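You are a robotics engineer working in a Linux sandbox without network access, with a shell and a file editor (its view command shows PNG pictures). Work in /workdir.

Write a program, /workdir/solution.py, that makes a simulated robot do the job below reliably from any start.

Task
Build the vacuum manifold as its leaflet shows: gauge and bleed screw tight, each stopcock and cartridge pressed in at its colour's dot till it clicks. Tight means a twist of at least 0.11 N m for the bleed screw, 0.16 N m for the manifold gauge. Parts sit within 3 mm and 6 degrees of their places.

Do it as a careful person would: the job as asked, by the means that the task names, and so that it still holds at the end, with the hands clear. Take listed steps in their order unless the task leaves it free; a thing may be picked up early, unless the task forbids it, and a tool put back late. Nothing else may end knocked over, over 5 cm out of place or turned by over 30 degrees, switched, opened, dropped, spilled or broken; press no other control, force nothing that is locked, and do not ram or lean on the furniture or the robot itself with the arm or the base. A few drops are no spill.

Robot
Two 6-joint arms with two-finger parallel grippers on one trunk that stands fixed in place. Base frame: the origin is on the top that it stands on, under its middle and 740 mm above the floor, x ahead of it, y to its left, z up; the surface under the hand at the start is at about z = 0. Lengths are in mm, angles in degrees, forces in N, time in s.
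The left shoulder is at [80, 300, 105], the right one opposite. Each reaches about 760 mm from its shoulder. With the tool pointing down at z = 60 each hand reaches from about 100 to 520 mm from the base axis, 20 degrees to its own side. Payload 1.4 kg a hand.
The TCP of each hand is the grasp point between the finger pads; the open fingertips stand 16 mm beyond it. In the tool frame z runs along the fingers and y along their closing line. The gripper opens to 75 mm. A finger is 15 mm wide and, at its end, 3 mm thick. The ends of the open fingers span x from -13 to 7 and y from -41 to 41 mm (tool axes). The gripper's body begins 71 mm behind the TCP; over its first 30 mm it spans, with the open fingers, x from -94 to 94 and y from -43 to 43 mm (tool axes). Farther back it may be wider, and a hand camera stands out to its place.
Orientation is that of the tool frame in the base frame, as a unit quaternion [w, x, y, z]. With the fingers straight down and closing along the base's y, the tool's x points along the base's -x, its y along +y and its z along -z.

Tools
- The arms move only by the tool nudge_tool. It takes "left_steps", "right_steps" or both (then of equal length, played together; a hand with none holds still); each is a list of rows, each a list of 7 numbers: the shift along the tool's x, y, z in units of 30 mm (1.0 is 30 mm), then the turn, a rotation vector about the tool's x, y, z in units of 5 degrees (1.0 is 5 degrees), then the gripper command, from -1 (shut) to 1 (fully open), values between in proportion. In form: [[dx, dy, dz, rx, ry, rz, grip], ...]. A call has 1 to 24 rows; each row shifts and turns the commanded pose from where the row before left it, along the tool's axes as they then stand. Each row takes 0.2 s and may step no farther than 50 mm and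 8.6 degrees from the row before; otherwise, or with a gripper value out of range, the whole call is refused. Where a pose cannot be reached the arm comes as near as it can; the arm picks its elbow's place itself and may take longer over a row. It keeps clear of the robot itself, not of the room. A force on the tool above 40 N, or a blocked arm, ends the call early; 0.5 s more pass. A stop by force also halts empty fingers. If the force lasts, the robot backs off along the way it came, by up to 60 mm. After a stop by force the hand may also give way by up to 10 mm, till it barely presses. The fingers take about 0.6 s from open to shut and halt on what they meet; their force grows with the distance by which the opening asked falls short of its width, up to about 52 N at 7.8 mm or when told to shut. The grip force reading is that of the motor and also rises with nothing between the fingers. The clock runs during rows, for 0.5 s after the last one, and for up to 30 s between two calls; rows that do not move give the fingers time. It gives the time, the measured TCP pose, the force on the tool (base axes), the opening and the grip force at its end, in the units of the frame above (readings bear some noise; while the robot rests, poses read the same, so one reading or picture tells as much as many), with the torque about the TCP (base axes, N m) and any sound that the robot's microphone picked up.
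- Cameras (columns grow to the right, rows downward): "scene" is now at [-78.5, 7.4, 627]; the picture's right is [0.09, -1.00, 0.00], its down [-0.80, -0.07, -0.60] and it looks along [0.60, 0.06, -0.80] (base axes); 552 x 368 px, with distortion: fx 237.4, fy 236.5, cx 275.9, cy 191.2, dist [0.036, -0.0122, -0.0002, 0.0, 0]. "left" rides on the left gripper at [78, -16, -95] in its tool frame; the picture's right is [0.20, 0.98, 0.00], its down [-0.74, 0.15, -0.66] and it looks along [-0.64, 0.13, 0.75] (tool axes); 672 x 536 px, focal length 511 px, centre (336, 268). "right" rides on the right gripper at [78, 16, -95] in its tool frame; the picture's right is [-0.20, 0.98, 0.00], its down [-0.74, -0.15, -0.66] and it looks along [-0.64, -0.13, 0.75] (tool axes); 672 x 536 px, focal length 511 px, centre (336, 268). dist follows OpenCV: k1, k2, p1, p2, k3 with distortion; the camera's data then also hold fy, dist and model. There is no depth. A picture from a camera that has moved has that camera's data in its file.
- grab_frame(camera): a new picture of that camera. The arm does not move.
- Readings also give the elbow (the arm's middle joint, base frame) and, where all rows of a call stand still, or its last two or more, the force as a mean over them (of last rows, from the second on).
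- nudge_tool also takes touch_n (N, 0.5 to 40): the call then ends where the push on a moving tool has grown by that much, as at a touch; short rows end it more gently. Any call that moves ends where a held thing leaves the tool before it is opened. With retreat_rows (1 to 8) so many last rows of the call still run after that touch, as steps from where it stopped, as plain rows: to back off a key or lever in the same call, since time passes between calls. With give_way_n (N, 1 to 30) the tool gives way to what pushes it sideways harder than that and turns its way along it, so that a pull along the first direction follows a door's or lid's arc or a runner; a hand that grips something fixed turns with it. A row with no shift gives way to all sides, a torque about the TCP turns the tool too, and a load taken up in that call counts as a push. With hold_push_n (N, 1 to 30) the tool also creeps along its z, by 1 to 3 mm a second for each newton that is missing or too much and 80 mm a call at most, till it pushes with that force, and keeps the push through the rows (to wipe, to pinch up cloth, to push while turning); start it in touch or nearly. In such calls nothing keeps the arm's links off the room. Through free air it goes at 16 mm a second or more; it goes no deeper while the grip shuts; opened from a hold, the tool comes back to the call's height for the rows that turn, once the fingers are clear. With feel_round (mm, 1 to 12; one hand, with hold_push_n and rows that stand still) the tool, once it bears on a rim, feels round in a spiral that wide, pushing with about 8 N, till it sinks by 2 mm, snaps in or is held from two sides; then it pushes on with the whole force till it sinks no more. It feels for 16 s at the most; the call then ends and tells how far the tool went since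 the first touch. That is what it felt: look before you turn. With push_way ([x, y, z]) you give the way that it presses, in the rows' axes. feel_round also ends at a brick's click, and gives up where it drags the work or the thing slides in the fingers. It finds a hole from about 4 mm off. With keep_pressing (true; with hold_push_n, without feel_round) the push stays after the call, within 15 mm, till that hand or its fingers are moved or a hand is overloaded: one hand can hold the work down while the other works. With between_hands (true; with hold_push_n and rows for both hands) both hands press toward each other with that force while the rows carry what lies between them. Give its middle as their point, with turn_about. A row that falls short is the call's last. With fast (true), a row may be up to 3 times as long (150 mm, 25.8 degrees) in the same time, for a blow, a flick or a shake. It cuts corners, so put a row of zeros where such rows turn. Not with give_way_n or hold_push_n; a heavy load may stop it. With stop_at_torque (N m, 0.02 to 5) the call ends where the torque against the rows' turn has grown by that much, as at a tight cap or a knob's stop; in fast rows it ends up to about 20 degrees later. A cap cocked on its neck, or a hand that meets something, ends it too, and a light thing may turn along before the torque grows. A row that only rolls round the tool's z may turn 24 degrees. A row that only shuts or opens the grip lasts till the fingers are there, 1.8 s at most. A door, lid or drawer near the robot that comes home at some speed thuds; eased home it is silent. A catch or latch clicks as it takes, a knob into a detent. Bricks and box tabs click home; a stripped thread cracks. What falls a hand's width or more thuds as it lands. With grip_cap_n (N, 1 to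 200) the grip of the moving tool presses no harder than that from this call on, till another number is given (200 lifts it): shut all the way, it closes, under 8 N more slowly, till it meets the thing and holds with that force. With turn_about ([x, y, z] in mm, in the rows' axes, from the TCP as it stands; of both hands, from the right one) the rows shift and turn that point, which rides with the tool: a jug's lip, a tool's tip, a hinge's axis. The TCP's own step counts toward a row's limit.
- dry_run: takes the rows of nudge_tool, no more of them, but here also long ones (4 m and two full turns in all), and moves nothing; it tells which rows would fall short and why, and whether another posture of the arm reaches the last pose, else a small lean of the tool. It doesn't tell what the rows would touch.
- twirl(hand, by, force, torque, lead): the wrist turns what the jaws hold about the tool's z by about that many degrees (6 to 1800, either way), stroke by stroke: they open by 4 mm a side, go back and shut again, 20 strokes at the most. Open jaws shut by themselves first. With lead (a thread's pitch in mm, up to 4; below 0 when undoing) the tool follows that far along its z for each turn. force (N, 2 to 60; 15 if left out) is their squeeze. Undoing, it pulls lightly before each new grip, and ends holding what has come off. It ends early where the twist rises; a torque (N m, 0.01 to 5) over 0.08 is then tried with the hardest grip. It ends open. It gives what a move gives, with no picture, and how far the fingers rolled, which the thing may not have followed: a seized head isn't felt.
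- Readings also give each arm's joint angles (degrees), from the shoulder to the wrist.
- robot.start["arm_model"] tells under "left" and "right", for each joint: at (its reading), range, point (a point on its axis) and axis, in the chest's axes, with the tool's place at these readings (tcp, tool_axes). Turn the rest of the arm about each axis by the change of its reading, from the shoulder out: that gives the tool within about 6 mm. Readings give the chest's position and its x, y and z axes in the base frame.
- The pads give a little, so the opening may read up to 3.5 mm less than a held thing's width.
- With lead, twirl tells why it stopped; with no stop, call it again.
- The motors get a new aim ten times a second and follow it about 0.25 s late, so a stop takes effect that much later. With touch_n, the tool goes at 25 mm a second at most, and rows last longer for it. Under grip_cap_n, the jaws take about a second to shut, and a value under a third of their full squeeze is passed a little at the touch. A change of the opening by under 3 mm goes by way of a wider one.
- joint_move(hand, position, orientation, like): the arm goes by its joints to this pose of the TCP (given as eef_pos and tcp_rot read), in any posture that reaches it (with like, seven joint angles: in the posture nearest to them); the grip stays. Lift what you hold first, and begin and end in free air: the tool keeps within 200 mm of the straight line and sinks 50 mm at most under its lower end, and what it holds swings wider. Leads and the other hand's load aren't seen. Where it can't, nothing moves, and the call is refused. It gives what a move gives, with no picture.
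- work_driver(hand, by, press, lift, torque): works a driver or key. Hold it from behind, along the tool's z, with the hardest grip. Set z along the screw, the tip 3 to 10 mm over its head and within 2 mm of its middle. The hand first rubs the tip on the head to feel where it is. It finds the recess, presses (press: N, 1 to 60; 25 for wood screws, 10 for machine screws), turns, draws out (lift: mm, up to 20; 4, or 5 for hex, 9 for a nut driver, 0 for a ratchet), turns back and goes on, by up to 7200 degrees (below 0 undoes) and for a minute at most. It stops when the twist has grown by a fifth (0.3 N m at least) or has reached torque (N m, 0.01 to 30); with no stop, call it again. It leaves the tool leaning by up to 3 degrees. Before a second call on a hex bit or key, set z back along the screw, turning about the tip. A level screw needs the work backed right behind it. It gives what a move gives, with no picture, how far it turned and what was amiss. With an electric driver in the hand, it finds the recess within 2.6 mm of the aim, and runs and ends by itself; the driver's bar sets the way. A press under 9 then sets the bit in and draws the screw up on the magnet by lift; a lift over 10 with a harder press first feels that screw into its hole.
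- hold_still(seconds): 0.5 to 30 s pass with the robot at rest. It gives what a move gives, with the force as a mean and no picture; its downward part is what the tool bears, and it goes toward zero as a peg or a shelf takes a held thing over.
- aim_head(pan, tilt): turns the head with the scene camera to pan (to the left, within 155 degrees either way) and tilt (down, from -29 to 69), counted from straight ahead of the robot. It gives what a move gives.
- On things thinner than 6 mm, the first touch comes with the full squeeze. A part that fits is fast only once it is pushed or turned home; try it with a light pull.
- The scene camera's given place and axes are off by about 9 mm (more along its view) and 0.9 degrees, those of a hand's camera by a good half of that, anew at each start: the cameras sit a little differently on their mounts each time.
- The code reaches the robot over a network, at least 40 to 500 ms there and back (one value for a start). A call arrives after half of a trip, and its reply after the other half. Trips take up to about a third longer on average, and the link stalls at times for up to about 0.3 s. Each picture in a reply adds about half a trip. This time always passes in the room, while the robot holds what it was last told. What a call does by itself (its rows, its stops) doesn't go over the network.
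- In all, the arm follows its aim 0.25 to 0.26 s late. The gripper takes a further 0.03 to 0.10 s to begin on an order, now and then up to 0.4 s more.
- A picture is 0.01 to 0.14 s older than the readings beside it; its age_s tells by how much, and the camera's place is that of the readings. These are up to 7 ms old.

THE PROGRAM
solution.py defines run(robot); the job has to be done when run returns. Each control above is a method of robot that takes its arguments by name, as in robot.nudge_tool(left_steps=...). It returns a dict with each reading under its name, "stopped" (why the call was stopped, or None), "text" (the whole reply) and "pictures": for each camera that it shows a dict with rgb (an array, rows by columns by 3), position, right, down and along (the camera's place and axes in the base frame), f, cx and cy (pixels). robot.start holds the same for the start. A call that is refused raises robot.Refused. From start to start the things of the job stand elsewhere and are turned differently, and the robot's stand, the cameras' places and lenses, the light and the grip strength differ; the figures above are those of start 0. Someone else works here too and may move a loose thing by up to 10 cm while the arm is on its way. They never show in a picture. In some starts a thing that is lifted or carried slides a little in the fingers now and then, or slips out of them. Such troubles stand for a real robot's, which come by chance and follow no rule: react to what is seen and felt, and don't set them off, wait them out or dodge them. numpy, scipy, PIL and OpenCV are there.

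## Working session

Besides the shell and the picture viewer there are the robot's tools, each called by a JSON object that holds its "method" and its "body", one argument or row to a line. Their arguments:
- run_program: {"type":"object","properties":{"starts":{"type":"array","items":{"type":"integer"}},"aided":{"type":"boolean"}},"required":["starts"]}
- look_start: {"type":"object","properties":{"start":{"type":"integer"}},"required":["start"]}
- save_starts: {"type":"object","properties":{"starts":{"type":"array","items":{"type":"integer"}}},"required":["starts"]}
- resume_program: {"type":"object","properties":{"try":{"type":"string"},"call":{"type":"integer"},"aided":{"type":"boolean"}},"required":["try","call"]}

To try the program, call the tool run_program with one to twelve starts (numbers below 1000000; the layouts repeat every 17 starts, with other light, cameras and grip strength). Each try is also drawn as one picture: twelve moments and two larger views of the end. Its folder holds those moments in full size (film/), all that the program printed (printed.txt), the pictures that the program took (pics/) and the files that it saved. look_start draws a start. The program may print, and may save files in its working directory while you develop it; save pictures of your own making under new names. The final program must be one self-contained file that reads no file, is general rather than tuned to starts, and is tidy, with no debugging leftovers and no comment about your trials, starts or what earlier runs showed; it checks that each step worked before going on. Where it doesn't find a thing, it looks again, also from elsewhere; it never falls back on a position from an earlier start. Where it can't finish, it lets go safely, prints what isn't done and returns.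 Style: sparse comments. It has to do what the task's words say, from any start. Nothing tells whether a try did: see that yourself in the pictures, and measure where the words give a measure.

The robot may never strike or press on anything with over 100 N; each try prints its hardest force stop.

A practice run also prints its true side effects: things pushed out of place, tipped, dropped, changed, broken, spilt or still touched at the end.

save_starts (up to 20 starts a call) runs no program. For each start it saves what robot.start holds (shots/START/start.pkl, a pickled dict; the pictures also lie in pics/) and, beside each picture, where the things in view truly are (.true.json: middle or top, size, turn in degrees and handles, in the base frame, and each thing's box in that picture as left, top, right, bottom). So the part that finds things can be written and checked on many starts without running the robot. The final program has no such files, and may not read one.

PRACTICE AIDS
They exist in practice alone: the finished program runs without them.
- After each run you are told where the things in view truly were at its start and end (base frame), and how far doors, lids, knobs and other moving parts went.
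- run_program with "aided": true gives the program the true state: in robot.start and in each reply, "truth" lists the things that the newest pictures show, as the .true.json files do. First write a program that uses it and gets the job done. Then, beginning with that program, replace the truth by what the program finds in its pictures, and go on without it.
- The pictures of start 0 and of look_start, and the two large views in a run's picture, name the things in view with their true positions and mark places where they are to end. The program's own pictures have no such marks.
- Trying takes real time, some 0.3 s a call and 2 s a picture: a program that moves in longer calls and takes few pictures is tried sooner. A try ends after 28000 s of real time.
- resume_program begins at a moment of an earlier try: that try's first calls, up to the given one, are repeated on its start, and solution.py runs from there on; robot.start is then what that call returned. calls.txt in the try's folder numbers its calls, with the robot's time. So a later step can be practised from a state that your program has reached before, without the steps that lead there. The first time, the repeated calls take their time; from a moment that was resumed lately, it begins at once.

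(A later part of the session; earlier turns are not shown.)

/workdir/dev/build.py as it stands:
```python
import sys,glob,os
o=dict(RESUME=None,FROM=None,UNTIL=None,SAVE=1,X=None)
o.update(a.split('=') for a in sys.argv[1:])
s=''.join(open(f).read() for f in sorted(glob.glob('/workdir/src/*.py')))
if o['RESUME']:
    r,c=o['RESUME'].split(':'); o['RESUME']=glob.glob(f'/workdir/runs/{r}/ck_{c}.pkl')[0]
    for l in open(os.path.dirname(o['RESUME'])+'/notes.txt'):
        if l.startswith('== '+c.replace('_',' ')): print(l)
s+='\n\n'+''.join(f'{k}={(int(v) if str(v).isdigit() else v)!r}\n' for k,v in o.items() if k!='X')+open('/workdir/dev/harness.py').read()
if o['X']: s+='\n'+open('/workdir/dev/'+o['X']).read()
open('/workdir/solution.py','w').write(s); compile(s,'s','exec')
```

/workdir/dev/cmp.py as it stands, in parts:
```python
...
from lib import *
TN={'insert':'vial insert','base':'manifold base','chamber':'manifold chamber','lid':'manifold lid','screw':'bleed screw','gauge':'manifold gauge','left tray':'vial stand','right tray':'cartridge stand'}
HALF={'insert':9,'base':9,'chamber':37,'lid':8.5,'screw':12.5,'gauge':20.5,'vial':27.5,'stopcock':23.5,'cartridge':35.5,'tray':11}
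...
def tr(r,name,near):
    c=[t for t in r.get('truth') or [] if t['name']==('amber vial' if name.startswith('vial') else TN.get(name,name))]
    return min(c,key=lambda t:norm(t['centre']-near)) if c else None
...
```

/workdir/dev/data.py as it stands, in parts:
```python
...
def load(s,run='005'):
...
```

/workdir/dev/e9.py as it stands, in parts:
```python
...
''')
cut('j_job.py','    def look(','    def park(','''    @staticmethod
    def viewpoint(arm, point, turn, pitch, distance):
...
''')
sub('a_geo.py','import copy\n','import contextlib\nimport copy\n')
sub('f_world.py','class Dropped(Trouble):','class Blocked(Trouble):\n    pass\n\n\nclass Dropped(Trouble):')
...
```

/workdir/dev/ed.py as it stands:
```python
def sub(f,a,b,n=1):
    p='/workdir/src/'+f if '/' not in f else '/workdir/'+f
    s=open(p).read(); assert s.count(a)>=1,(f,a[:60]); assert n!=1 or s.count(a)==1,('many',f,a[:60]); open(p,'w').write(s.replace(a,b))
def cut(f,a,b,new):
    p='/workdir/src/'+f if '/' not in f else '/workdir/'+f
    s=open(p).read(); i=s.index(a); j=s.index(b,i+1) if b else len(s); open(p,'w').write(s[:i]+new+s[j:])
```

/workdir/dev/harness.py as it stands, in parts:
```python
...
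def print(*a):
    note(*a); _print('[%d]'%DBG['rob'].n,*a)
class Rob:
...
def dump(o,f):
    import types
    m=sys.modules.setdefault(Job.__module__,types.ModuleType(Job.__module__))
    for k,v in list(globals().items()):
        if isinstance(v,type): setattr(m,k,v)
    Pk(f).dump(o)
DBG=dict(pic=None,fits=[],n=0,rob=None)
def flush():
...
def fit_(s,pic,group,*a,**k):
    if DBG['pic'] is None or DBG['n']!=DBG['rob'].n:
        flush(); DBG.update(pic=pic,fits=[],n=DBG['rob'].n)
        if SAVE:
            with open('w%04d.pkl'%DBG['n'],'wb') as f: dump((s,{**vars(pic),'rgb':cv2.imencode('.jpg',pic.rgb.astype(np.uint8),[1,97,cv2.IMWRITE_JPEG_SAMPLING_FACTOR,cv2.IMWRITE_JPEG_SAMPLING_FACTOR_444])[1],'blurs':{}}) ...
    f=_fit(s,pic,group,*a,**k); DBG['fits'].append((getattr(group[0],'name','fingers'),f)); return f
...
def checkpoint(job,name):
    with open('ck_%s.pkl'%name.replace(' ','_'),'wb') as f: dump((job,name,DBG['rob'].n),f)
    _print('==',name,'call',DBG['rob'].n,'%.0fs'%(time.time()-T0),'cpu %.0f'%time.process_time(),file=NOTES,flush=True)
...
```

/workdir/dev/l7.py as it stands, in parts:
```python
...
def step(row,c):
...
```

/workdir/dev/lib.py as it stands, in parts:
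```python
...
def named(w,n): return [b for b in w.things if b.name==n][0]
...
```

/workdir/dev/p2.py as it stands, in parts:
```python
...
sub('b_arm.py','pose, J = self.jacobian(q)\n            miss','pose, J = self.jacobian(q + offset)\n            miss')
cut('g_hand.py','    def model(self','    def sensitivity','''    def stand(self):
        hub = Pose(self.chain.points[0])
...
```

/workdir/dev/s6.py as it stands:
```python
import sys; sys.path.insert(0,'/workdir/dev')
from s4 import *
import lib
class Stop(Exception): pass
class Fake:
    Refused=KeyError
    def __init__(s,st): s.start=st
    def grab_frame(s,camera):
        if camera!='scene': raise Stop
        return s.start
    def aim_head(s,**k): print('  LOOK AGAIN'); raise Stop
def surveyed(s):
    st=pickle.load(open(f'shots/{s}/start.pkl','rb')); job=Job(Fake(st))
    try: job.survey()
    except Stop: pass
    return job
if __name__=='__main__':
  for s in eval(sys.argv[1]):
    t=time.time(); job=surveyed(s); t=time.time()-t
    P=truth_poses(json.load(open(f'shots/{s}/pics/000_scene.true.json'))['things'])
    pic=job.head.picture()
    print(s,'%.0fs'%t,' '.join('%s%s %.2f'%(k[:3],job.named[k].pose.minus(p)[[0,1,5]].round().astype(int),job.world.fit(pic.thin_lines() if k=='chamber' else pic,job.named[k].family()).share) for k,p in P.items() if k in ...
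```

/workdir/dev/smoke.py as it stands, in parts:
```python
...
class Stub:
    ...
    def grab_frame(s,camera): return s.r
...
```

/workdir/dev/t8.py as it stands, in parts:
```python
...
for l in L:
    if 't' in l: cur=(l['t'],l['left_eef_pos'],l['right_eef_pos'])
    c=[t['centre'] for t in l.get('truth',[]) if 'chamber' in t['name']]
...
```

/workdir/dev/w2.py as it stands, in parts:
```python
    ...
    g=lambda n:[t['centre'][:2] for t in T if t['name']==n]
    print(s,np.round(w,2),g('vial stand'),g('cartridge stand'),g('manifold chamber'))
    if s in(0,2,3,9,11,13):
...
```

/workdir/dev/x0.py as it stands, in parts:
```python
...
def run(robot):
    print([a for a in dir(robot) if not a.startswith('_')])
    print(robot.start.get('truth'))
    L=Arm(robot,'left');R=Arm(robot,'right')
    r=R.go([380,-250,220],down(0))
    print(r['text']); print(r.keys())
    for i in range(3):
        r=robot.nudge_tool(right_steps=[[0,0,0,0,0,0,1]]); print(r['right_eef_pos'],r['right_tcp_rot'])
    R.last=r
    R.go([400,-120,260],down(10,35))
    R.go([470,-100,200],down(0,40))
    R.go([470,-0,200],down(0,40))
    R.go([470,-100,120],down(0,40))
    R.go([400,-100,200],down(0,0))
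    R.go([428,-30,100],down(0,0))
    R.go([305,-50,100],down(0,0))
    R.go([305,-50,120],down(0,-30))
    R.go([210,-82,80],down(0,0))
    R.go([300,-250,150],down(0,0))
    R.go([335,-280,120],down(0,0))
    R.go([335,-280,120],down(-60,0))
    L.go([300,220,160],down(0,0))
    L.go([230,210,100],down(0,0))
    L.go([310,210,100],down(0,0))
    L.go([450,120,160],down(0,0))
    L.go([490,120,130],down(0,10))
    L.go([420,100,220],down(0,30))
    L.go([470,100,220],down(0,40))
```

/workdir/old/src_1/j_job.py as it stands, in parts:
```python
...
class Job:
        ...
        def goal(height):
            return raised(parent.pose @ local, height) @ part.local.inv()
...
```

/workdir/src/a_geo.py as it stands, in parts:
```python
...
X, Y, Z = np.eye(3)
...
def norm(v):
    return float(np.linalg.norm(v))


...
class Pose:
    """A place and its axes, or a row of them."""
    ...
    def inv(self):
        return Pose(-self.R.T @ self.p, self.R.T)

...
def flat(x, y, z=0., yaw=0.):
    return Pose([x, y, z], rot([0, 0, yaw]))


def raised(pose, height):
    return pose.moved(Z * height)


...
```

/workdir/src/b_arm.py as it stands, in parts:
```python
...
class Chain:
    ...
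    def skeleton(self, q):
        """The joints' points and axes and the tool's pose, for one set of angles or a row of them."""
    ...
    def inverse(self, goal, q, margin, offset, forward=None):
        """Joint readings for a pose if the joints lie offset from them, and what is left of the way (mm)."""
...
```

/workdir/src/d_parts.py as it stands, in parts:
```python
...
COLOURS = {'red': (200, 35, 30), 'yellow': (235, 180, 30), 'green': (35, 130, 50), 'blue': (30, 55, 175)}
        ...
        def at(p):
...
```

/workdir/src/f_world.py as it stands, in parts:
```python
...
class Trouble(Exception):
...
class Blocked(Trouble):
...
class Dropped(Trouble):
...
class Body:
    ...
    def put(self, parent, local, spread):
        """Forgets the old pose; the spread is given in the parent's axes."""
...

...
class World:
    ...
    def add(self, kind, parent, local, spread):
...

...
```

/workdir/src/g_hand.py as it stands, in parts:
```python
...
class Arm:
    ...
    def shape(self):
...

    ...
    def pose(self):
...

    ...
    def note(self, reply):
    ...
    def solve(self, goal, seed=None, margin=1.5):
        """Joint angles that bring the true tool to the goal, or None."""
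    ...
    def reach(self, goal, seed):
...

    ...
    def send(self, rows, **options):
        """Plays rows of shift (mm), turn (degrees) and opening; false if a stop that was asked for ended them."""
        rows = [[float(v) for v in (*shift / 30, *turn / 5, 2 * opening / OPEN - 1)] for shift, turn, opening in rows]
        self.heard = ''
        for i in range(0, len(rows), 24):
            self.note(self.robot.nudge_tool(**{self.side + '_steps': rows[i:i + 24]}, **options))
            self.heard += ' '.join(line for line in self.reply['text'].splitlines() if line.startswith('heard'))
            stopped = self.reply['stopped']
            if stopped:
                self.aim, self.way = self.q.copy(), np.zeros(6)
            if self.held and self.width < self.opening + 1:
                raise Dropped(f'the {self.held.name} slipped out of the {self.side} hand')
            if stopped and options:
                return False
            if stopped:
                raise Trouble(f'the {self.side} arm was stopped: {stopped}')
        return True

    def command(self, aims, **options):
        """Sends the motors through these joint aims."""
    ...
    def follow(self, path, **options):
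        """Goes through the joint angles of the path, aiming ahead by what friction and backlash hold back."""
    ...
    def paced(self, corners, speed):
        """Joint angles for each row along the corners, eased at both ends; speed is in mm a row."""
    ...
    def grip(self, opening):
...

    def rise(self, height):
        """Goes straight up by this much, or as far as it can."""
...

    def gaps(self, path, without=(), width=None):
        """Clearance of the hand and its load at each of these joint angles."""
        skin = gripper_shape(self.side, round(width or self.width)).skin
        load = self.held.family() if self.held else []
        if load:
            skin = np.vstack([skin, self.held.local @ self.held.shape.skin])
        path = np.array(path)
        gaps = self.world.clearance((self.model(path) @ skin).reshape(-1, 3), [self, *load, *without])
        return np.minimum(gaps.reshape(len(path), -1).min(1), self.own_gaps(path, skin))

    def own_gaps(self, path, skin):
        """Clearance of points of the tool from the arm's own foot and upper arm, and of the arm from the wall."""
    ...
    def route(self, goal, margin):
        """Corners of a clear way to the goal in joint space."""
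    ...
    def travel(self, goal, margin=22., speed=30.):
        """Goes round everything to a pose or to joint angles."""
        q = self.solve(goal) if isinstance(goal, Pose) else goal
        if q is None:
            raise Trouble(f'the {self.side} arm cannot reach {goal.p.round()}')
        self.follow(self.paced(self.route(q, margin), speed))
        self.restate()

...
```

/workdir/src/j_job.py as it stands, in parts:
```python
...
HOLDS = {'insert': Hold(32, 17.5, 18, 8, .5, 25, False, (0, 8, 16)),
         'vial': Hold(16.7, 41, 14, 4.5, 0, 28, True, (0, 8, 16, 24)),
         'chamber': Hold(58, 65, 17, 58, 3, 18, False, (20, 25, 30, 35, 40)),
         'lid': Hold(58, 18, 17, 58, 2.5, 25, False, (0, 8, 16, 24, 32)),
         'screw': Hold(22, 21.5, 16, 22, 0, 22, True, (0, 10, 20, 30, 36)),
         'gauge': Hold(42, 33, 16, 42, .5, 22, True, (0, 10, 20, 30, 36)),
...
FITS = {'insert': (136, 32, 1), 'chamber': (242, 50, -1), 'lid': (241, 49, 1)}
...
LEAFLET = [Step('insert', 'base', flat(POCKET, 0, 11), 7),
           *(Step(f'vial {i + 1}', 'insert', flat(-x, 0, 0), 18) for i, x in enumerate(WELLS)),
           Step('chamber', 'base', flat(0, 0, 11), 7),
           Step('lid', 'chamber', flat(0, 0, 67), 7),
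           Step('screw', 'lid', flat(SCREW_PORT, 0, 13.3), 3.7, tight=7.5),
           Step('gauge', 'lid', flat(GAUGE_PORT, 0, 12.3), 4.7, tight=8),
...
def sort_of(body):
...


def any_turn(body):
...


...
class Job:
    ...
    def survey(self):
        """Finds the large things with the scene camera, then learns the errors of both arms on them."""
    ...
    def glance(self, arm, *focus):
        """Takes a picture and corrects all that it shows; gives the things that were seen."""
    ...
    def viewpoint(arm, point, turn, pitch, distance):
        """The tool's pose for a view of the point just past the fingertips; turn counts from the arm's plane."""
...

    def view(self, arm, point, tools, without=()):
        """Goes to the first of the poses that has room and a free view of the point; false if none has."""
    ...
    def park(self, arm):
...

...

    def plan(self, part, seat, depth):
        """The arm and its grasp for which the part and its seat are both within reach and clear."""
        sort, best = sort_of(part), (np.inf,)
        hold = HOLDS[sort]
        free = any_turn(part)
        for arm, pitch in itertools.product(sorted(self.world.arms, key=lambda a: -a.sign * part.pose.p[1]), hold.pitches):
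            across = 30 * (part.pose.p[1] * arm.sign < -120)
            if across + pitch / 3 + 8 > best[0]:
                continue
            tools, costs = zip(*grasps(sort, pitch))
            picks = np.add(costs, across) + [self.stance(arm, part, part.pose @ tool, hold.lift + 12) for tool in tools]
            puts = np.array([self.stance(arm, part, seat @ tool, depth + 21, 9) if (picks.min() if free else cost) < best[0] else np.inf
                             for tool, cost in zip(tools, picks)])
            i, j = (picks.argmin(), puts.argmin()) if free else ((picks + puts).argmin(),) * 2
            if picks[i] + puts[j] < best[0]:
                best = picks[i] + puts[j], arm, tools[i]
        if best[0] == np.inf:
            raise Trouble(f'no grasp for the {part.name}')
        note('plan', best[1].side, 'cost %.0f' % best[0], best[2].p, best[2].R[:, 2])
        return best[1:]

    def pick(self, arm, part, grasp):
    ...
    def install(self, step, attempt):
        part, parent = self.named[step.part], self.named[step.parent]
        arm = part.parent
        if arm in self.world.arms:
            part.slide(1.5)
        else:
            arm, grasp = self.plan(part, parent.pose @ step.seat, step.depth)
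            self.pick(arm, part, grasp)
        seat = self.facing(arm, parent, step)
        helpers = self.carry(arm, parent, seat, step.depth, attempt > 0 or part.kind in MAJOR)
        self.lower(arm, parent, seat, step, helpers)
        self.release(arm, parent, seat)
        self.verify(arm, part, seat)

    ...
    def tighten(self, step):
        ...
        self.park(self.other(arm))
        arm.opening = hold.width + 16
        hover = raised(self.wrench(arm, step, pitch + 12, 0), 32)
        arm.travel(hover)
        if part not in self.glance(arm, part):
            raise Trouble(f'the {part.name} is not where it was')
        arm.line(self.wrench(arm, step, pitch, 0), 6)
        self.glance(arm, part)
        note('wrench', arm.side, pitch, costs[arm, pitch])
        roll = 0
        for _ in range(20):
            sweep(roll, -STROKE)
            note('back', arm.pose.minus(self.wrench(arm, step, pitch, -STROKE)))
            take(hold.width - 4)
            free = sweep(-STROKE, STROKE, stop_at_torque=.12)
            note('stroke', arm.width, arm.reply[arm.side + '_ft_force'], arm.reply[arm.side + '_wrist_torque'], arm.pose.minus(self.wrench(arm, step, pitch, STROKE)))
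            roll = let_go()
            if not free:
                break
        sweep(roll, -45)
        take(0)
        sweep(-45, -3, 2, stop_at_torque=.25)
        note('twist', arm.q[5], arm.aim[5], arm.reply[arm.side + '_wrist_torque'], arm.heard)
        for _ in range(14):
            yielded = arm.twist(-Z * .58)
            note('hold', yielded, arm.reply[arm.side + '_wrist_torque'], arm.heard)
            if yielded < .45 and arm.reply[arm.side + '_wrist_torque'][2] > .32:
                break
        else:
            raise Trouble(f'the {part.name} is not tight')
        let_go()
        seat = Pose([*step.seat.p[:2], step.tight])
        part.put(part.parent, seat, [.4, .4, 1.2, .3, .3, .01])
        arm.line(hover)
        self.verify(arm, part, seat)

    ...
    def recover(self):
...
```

```bash
cd /workdir; for d in runs/017*; do echo $d $(stat -c '%y' $d/calls.txt | cut -c12-19) $(stat -c '%y' $d/ck_insert.pkl | cut -c12-19) $(stat -c '%y' $d/log.pkl | cut -c12-19) $(grep '^==' $d/notes.txt | tail -1); done; du -sh runs; df -h . | tail -1; cat dev/smoke.py; cat dev/dry.py; python - <<'E'
import pickle,collections
log,A,F=pickle.load(open('runs/017_start9/log.pkl','rb'))
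print(collections.Counter(n for _,n,_,_ in log))
E
ls runs/017_start9/pics | wc -l
```

```text
runs/017_start11 00:00:00 22:05:02 22:35:28 == end call 433 2188s cpu 209
runs/017_start15 00:00:00 22:05:15 22:15:53 == end call 220 1013s cpu 167
runs/017_start16 00:00:00 22:05:37 22:52:19 == blue cartridge call 658 3009s cpu 309
runs/017_start2 00:00:00 22:05:48 22:39:54 == end call 513 2427s cpu 230
runs/017_start5 00:00:00 22:05:43 22:34:56 == end call 437 2129s cpu 207
runs/017_start6 00:00:00 22:05:38 22:37:28 == end call 464 2281s cpu 215
runs/017_start8 00:00:00 22:04:51 22:13:24 == end call 179 864s cpu 150
runs/017_start9 00:00:00 22:05:30 22:52:53 == blue cartridge call 618 3088s cpu 275
2.8G	runs
/dev/vda        252G  4.3G   77G   6% /
"""runs the built solution.py against a stub that moves as told and shows stale pictures"""
import sys,os,pickle,runpy,numpy as np,shutil
os.makedirs('/tmp/smoke',exist_ok=True); os.chdir('/tmp/smoke')
G=runpy.run_path('/workdir/solution.py'); G=G['run'].__globals__
from scipy.spatial.transform import Rotation as Ro
st=pickle.load(open('/workdir/shots/3/start.pkl','rb'))
class Stub:
    class Refused(Exception): pass
    def __init__(s):
        s.start=st; s.r={k:v for k,v in st.items() if k not in('arm_model',)}; s.r['text']=''; s.r['stopped']=None; s.n=0
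        s.ch={a:G['Chain'](st,a) for a in('left','right')}; s.q={a:np.array(st[a+'_joint angles'])[G['JOINTS']] for a in s.ch}
    def grab_frame(s,camera): return s.r
    def aim_head(s,**k): return s.r
    def joint_move(s,**k): return s.r
    def nudge_tool(s,**k):
        s.n+=1
        if s.n>int(sys.argv[1]): raise SystemExit('smoke ok')
        a='left' if 'left_steps' in k else 'right'; c=s.ch[a]; p=c.forward(s.q[a])
        for r in k[a+'_steps']:
            p=p@G['Pose'](np.array(r[:3])*30,G['rot'](np.array(r[3:6])*5)); s.q[a]=c.inverse(p,s.q[a])[0]
        x,y,z,w=Ro.from_matrix(p.R).as_quat()
        s.r={**s.r,a+'_joint angles':list(np.insert(s.q[a],2,0)),a+'_eef_pos':list(p.p),a+'_tcp_rot':[w,x,y,z],a+'_gripper_width':(r[6]+1)*37.5}
        return s.r
G['run'](Stub())
import sys,traceback; sys.path.insert(0,'/workdir/dev')
from s6 import *
import lib
out=[]
lib.note=lambda *a: (out.append(a), print("     ",*a) if a[0]=="route" and os.environ.get("V") else 0)
import os
def send(s,rows,**k):
    s.moved_to(np.clip(s.aim-s.way*LAG-s.carrying(s.aim),*s.chain.range.T)); s.heard='snap' if s.held and sort_of(s.held) in('stopcock','cartridge') and s.held.pose.p[2]<(65 if 'stopc' in s.held.kind else 111) and len(rows)==5 else ''
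    w=s.job.wanted if s.opening<s.job.wanted else s.opening
    s.reply={**s.reply,s.side+'_wrist_torque':np.array([0,0,.4])}
    s.width=w; s.job.calls+=1+len(rows)//25
    return not k
Arm.send=send; Arm.restate=lambda s:None; Arm.picture=lambda s:None
Arm.twist=lambda s,t:0
_carry=Job.carry
if os.environ.get('W'): Job.carry=lambda s,a,b,c,d,e:_carry(s,a,b,c,d,True)
_pick=Job.pick
def pick(s,arm,part,grasp):
    s.wanted=HOLDS[sort_of(part)].width; s.line.append('%s:%s%d'%(''.join(w[:2] if len(part.name.split())==1 else w[0] for w in part.name.split()),arm.side[0],np.arccos(-grasp.R[2,2])/DEG+.5)); _pick(s,arm,part,grasp)
Job.pick=pick
Job.glance=lambda s,arm,*f:list(s.world.things)
Job.check_table=lambda s:None
_watch=Job.watch
def watch(s,*a):
    r=_watch(s,*a)
    if not r: s.line.append('NOWATCH')
    return r
Job.watch=watch
WALLS=[-464,-474,-418,-432,-486,-456,-442,-478,-474,-502,-448,-448,-470,-422,-488,-422,-438]
def placed(s,seed=0):
    st=pickle.load(open(f'shots/{s}/start.pkl','rb')); job=Job(Fake(st)); job.line=[]; job.wanted=0; job.calls=0
    P=truth_poses(json.load(open(f'shots/{s}/pics/000_scene.true.json'))['things'])
    for k in MAJOR: job.stock(k).local=P[k]
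    job.world.put_wall(WALLS[s]+3); rng=np.random.default_rng(seed+s)
    for arm in job.world.arms:
        arm.job=job; arm.correct(rng.multivariate_normal(np.zeros(36),job.world.cov[arm.slot,arm.slot]))
    job.world.cov*=1e-4
    return job
if __name__=='__main__':
  for s in eval(sys.argv[1]):
    job=placed(s,int(sys.argv[2]) if sys.argv[2:] else 0); t=time.time(); lib.print=lambda *a: job.line.append('<<%s>>'%a[0])
    try:
        for arm in job.world.arms: job.park(arm)
        for step in LEAFLET: job.do(step)
        for arm in job.world.arms: job.park(arm)
    except Trouble as e: job.line.append('ENDED %s'%e)
    except Exception: traceback.print_exc()
    print(s,'%.0fs'%(time.time()-t),job.calls,' '.join(job.line),flush=True)
Counter({'nudge_tool': 442, 'grab_frame': 147, 'joint_move': 58})
300
```

```bash
cd /workdir; sed -n 80,151p src/c_shapes.py; grep -h "held thing left\|slipped\|heard" runs/01[157]*/notes.txt | sed 's/^ *\[[0-9]*\] //' | cut -c1-150 | sort | uniq -c | sort -rn | head -20
```

```text
    def solid(self, solid, skin=()):
        self.solids.append(solid)
        self.skin = np.vstack([self.skin, *skin])
        return len(self.solids) - 1

    def gap(self, pts):
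        return np.min([solid.distance(pts) for solid in self.solids], axis=0)

    def box(self, x, y, lx, ly, z0, z1, colour, step=12., pane=None):
        offsets = [x + lx / 2, y + ly / 2, z1, lx / 2 - x, ly / 2 - y, -z0]
        ring = outline(x, y, lx, ly, 1, step)[0]
        solid = Solid(np.vstack([np.eye(3), -np.eye(3)]), offsets, colour, pane=pane)
        return self.solid(solid, [ring + Z * z0, ring + Z * z1])

    def hull(self, corners, colour):
        hull = ConvexHull(corners)
        planes = np.unique(hull.equations.round(4), axis=0)
        pairs = {tuple(sorted(pair)) for s in hull.simplices for pair in (s[:2], s[1:], s[::2])}
        skin = [np.linspace(corners[i], corners[j], 2 + int(norm(corners[i] - corners[j]) / 14)) for i, j in pairs]
        return self.solid(Solid(planes[:, :3], -planes[:, 3], colour), [np.unique(np.vstack(skin).round(2), axis=0)])

    def slab(self, lx, ly, r, z0, z1, colour, top=1., foot=.5, crease=.5, step=4.):
        own = self.box(0, 0, lx, ly, z0, z1, colour)
        pts, out = outline(0, 0, lx, ly, r, step)
        self.add(self.RIM, pts + Z * z1, Z, out, colour, weight=top, owner=own, crease=crease)
        self.add(self.RIM, pts + Z * z0, -Z, out, colour, weight=foot, owner=own)

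    def block(self, centre, size, colour, step=2.):
        half = np.diag(size) / 2
        own = self.box(*centre[:2], *size[:2], centre[2] - size[2] / 2, centre[2] + size[2] / 2, colour, 3)
        for k, i, j in itertools.product(range(3), (1, -1), (1, -1)):
            a, b, count = i * half[k - 1], j * half[k - 2], int(size[k] / step)
            pts = centre + a + b + np.outer(np.linspace(-1, 1, count + 2)[1:-1], half[k])
            self.add(self.RIM, pts, unit(a), unit(b), colour, owner=own, thick=min(size))

    def drum(self, r, z0, z1, colour, top=1., foot=1., limb=1., step=2., thick=None):
        ring = outline(0, 0, 2 * r, 2 * r, r, 10)[0][::2]
        own = self.solid(Solid([Z, -Z], [z1, -z0], colour, r), [ring + Z * z0, ring + Z * z1])
        common = dict(owner=own, thick=thick or 2 * r)
        pts, out = outline(0, 0, 2 * r, 2 * r, r, step)
        self.add(self.RIM, pts + Z * z1, Z, out, colour, weight=top, **common)
        self.add(self.RIM, pts + Z * z0, -Z, out, colour, weight=foot, **common)
        count = max(1, int((z1 - z0) / step))
        axis = Z * (z0 + (z1 - z0) * (np.arange(count)[:, None] + .5) / count)
        for side in (1, -1):
            self.add(self.LIMB, axis, Z * side, Z, colour, weight=limb, radius=r, **common)

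    def boss(self, r, y0, y1, z, colour):
        """A drum along y, seen from its end y0."""
        out = outline(0, 0, 2 * r, 2 * r, r, 1.5)[1][:, [0, 2, 1]]
        own = self.solid(Solid([-Y, Y, *out], [-y0, y1, *(r + z * out[:, 2])], colour), [out[::3] * r + [0, y0, z]])
        self.add(self.RIM, out * r + [0, y0, z], -Y, out, colour, owner=own)
        for side in (1, -1):
            self.add(self.LIMB, [[0, y, z] for y in np.arange(y0 + 1, y1, 1.5)], Y * side, Z, colour, owner=own, radius=r)
        return out

    def mark(self, x, y, lx, ly, r, z, inner, outer, weight=1., step=2.5, owner=-1):
        pts, out = outline(x, y, lx, ly, r, step)
        self.add(self.MARK, pts + Z * z, Z, out, inner, outer, weight, owner, thick=min(lx, ly))

    def disc(self, x, y, r, z, inner, outer, weight=1., owner=-1):
        self.mark(x, y, 2 * r, 2 * r, r, z, inner, outer, weight, owner=owner)

    def band(self, r, z, below, above, weight=1.):
        pts, out = outline(0, 0, 2 * r, 2 * r, r, 2.)
        self.add(self.MARK, pts + Z * z, out, Z, below, above, weight)

    def wire(self, start, end, outward, inner, outer, count, weight=1.):
        along = unit(end - start)
        b = unit(outward - along * (along @ outward))
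        pts = start + (end - start) * np.linspace(.12, .88, count)[:, None]
        self.add(self.WIRE, pts, np.cross(along, b), b, inner, outer, weight)
     23 <nudge_tool> heard: snap
      2     raise Dropped(f'the {self.held.name} slipped out of the {self.side} hand')
      1 pressed 13 [-0.2 -3.2 -1.3 -0.8 -0.1  0.3] [-0.4, -1.2, 11.6] heard: snap
      1 pressed 13 [-0.  -1.7 -1.2 -0.3 -0.3  0.1] [0.5, -0.4, 8.6] heard: snap
      1 pressed 13 [ 2.9 -1.6 -4.4 -0.6 -1.2 -0.1] [0.9, -0.1, 11.7] heard: snap
      1 pressed 13 [ 2.7 -1.2 -2.5 -0.4 -1.  -0. ] [1.3, 1.6, 10.9] heard: snap
      1 pressed 13 [ 2.6 -1.6 -1.8 -0.4 -1.   0.1] [-0.4, 1.1, 10.7] heard: snap
      1 pressed 13 [ 2.5 -0.7 -2.8 -0.5 -1.1 -0.2] [-0.8, 0.0, 9.7] heard: snap
      1 pressed 13 [ 2.4 -2.  -3.2 -0.8 -1.1  0.1] [-0.1, -0.2, 11.2] heard: snap
      1 pressed 13 [ 2.3 -0.8 -2.2 -0.5 -1.  -0.1] [0.4, 1.4, 10.3] heard: snap
      1 pressed 13 [ 2.1 -0.8 -2.2  0.  -0.8  0.1] [-0.4, 0.3, 13.5] heard: snap
      1 pressed 13 [ 1.9 -1.4 -2.1 -0.3 -0.7  0.2] [-1.6, 0.2, 12.4] heard: snap
      1 pressed 13 [ 1.9 -0.3 -1.9 -0.  -0.6  0.1] [-1.0, -0.6, 14.1] heard: snap
      1 pressed 13 [ 1.8 -4.1 -2.7 -1.  -0.8  0.4] [-1.3, -3.5, 13.7] heard: snap
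      1 pressed 13 [ 1.8 -0.9 -2.9 -0.1 -1.   0. ] [1.8, 0.5, 10.4] heard: snap
      1 pressed 13 [ 1.7 -1.5 -2.1 -0.8 -0.5 -0.2] [0.5, -0.5, 10.2] heard: snap
      1 pressed 13 [ 1.6 -2.5 -1.1 -0.5 -0.4  0.2] [-0.6, -0.8, 12.4] heard: snap
      1 pressed 13 [ 1.3 -2.5 -3.1 -0.6 -0.5  0.2] [-2.1, -1.5, 11.6] heard: snap
      1 pressed 13 [ 1.3 -1.4 -3.5  0.  -0.6  0.1] [1.0, -0.8, 13.6] heard: snap
      1 pressed 13 [ 1.1 -4.1 -1.7 -1.1 -0.3  0.3] [0.3, 1.0, 12.6] heard: snap
```

```bash
cd /workdir; cat > dev/p3.py <<'E'
import sys; sys.path.insert(0,'/workdir/dev')
from ed import *
cut('g_hand.py',"            stopped = self.reply['stopped']","        return True\n\n    def command",'''            stopped, short = self.reply['stopped'], 'out of reach' in self.reply['text']
            if stopped or short:
                self.aim, self.way = self.q.copy(), np.zeros(6)
            if self.held and (self.width < self.opening + 1 or 'left the tool' in str(stopped)):
                raise Dropped(f'the {self.held.name} slipped out of the {self.side} hand')
            if short:
                raise Blocked(f'the {self.side} arm fell short')
            if stopped and options:
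                return False
            if stopped:
                raise Trouble(f'the {self.side} arm was stopped: {stopped}')
''')
sub('g_hand.py',"        return np.minimum(gaps.reshape(len(path), -1).min(1), self.own_gaps(path, skin))\n",
'''        return np.min([gaps.reshape(len(path), -1).min(1), self.own_gaps(path, skin), self.arm_gaps(path)], axis=0)

    def bulk(self, path):
        """Points along the forearm and wrist and on the hand at each of these joint angles, and their radii."""
        joints, _, tool = self.chain.skeleton(path)
        ends = [*joints[2:], tool @ (-120 * Z[None])]
        spine = np.stack([a + (b.reshape(-1, 3) - a) * share for a, b, count in zip(ends, ends[1:], (8, 3, 2, 2))
                          for share in (np.arange(count) + 1) / count], 1)
        hand = tool @ self.shape.skin[self.shape.skin[:, 2] < -60][::2]
        return np.concatenate([spine, hand], 1), np.repeat([35., 0], [spine.shape[1], hand.shape[1]])

    def arm_gaps(self, path):
        """Clearance from the other arm, beyond what the robot keeps by itself."""
        other, = set(self.world.arms) - {self}
        (mine, a), (theirs, b) = self.bulk(path), other.bulk(other.q[None])
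        room = a[:, None] + b + 30 * (a[:, None] + b > 0)
        return (cdist(mine.reshape(-1, 3), theirs[0]).reshape(len(path), *room.shape) - room).min((1, 2))
''')
sub('a_geo.py','from scipy.spatial.transform','from scipy.spatial.distance import cdist\nfrom scipy.spatial.transform')
sub('g_hand.py',"        q = self.solve(goal) if isinstance(goal, Pose) else goal\n        if q is None:\n            raise Trouble(f'the {self.side} arm cannot reach {goal.p.round()}')\n",
"        q = self.reach(goal, None) if isinstance(goal, Pose) else goal\n")
sub('j_job.py','for _ in range(14):','for _ in range(45):')
sub('j_job.py',"        note('wrench', arm.side, pitch, costs[arm, pitch])\n","""        note('wrench', arm.side, pitch, costs[arm, pitch])
        seat = Pose([*step.seat.p[:2], step.tight])
        part.put(part.parent, Pose([*part.local.p[:2], step.tight]), [.4, .4, 2, .3, .3, .01])
""")
sub('j_job.py',"""        seat = Pose([*step.seat.p[:2], step.tight])
        part.put(part.parent, seat, [.4, .4, 1.2, .3, .3, .01])
""","")
sub('j_job.py','def plan(self, part, seat, depth):','def plan(self, part, seat, depth, attempt):')
sub('j_job.py',"            picks = np.add(costs, across)","            costs = costs + self.world.rng.uniform(0, 6 * attempt, len(costs))\n            picks = np.add(costs, across)")
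sub('j_job.py',"step.seat, step.depth)\n            self.pick","step.seat, step.depth, attempt)\n            self.pick")
sub('dev/smoke.py',"c.inverse(p,s.q[a])","c.inverse(p,s.q[a],0,0)")
E
python dev/p3.py; (W=1 OMP_NUM_THREADS=1 python dev/dry.py "[2,5,8,1]" > v/dry1.txt 2>&1 &  W=1 OMP_NUM_THREADS=1 python dev/dry.py "[16,15,0,3]" > v/dry2.txt 2>&1; wait); cat v/dry1.txt v/dry2.txt | cut -c1-400
```

```text
2 77s 293 in:l0 v1:l0 v2:l0 v3:l0 v4:l0 ch:l25 li:l8 sc:l10 ga:l20 rs:r28 NOWATCH ys:l28 gs:r20 bs:r20 rc:r28 NOWATCH yc:r28 gc:l28 bc:r20
5 88s 294 in:l0 v1:l0 v2:l0 v3:l0 v4:l0 ch:r30 li:l8 sc:l10 ga:l20 rs:r35 ys:r28 gs:r20 bs:r20 rc:r28 yc:r28 gc:r28 bc:r20
8 98s 292 in:l0 v1:l0 v2:l0 v3:l0 v4:l0 ch:l40 li:l8 sc:l10 ga:l20 NOWATCH rs:r35 ys:r28 gs:r20 bs:r20 rc:r28 yc:r28 gc:r28 bc:r28
1 86s 295 in:l0 v1:l8 v2:l8 v3:l0 v4:l0 ch:r20 li:r8 sc:l20 NOWATCH ga:l30 rs:r20 ys:r20 gs:r10 bs:r10 rc:r20 yc:r20 gc:r20 bc:r20
16 88s 296 in:l0 v1:l0 v2:l0 v3:l0 v4:l0 ch:l20 li:l8 sc:l10 ga:l20 rs:r35 ys:r20 gs:r28 bs:r20 rc:r35 yc:r28 gc:r28 bc:r28
15 135s 299 in:l0 v1:l0 v2:l0 v3:l0 v4:l0 ch:l20 li:l0 sc:l10 ga:l20 NOWATCH rs:r35 NOWATCH ys:r20 gs:r28 bs:r20 rc:r28 yc:r28 gc:r28 <<no clear way for the left arm; trying again>> gc:r28 bc:r28
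0 82s 293 in:l0 v1:l8 v2:l8 v3:l0 v4:l0 ch:l30 li:r8 sc:l20 ga:l30 rs:r20 ys:r20 gs:r10 bs:r10 rc:r20 yc:r20 gc:r20 bc:r20
3 99s 294 in:l0 v1:l8 v2:l8 v3:l0 v4:l0 ch:r30 li:r0 sc:l20 ga:l30 rs:r28 NOWATCH ys:r20 gs:r10 bs:r10 rc:r28 NOWATCH yc:r20 gc:r20 bc:r20
```

```bash
cd /workdir; cat > dev/xd.py <<'E'
def run(robot):
    rob=DBG['rob']=Rob(robot); out=[]
    rng=np.random.default_rng(int(abs(robot.start['left_eef_pos'][0])*1000+abs(robot.start['right_eef_pos'][2])*10))
    job=Job(rob); job.survey(); checkpoint(job,'insert')
    col=list(COLOURS); rng.shuffle(col)
    names=['vial 1','screw','gauge',col[0]+' stopcock',col[1]+' cartridge','vial 2',rng.choice(['insert','lid','chamber'])]
    T={'vial':'amber vial','screw':'bleed screw','gauge':'manifold gauge','insert':'vial insert','lid':'manifold lid','chamber':'manifold chamber'}
    for name in names:
        try:
            step=[s for s in LEAFLET if s.part==name][0]; part=job.named[name]; base=job.named['base']
            z={'vial':11,'screw':91,'gauge':90,'stopcock':74,'cartridge':112,'insert':11,'chamber':11,'lid':78}[sort_of(part)]
            seat=base.pose@flat(step.seat.p[0]*(sort_of(part)!='vial')+rng.uniform(-30,30)*(sort_of(part) in('vial','cartridge')),0,z)
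            before=rob.grab_frame(camera='scene')['pictures']['scene']
            arm,grasp=job.plan(part,seat,step.depth,0); job.pick(arm,part,grasp)
            goals=[raised(seat@flat(0,0,0,t),step.depth+20)@part.local.inv() for t in (range(0,360,20) if any_turn(part) else [0])]
            qs=[q for q in map(arm.solve,goals) if q is not None]; q=min(qs,key=lambda q:abs(q[5])+abs(q[4]-90))
            path=arm.paced(arm.route(q,22),30); k=max(1,int(len(path)*rng.uniform(0.05,.95)))
            arm.follow(path[:k]); at=part.pose
            arm.held,arm.weight=None,0.; arm.grip(HOLDS[sort_of(part)].width+8); heard=arm.heard
            part.put(None,flat(2000,0),np.zeros(6))
            arm.rise(30); job.park(arm)
            r=rob.grab_frame(camera='scene'); after=r['pictures']['scene']
            ts=[t for t in r['truth'] if t['name']==T.get(sort_of(part),name)]
            if sort_of(part)=='vial':
                known=[b.pose.p for b in job.world.things if b.kind=='vial' and b is not part]+[np.array(o['truth']['centre']) for o in out if o['truth'] and 'vial' in o['name']]
                ts=[t for t in ts if min(norm((np.array(t['centre'])-p)[:2]) for p in known)>6]
            t=ts[0] if ts else None
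            print(name,'from',at.p.round(),'%d/%d'%(k,len(path)),t and (t['centre'],t['yaw'],t['tilt']),heard)
            rec=dict(name=name,at=(at.p,at.R),truth=t,before=before,after=after,views=[],n=rob.n); out.append(rec)
            with open('w%04d.pkl'%rob.n,'wb') as f: dump((job.world,None),f)
            p=np.array(t['centre'],float) if t else at.p*[1,1,0]
            arm=job.left if p[1]>0 else job.right
            for turn,d in((0,300),(35*arm.sign,230)):
                if job.view(arm,p,[job.viewpoint(arm,p,turn+sw,pi,d+dd) for pi,dd,sw in itertools.product((5,15,25,-8,38),(0,-25,25),(0,-25,25))]):
                    job.glance(arm); rec['views'].append(DBG['n'])
            job.park(arm)
            if t: part.put(None,flat(p[0],p[1],-20+(20 if name in FITS else 0),t['yaw']),np.zeros(6))
        except Trouble as e:
            print(name,'trouble',e)
            for a in job.world.arms: a.held=None
            job.recover()
    flush(); pickle.dump((rob.log,AIMS,FITLOG),open('log.pkl','wb')); pickle.dump(out,open('drops.pkl','wb'))
E
python dev/build.py; OMP_NUM_THREADS=1 python dev/smoke.py 30 | tail -3;  python dev/build.py X=xd.py
```

```text
[55] the insert is not where it was; trying again
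[62] the insert is not where it was; trying again
[65] ENDED Trouble('the insert could not be fitted')
```

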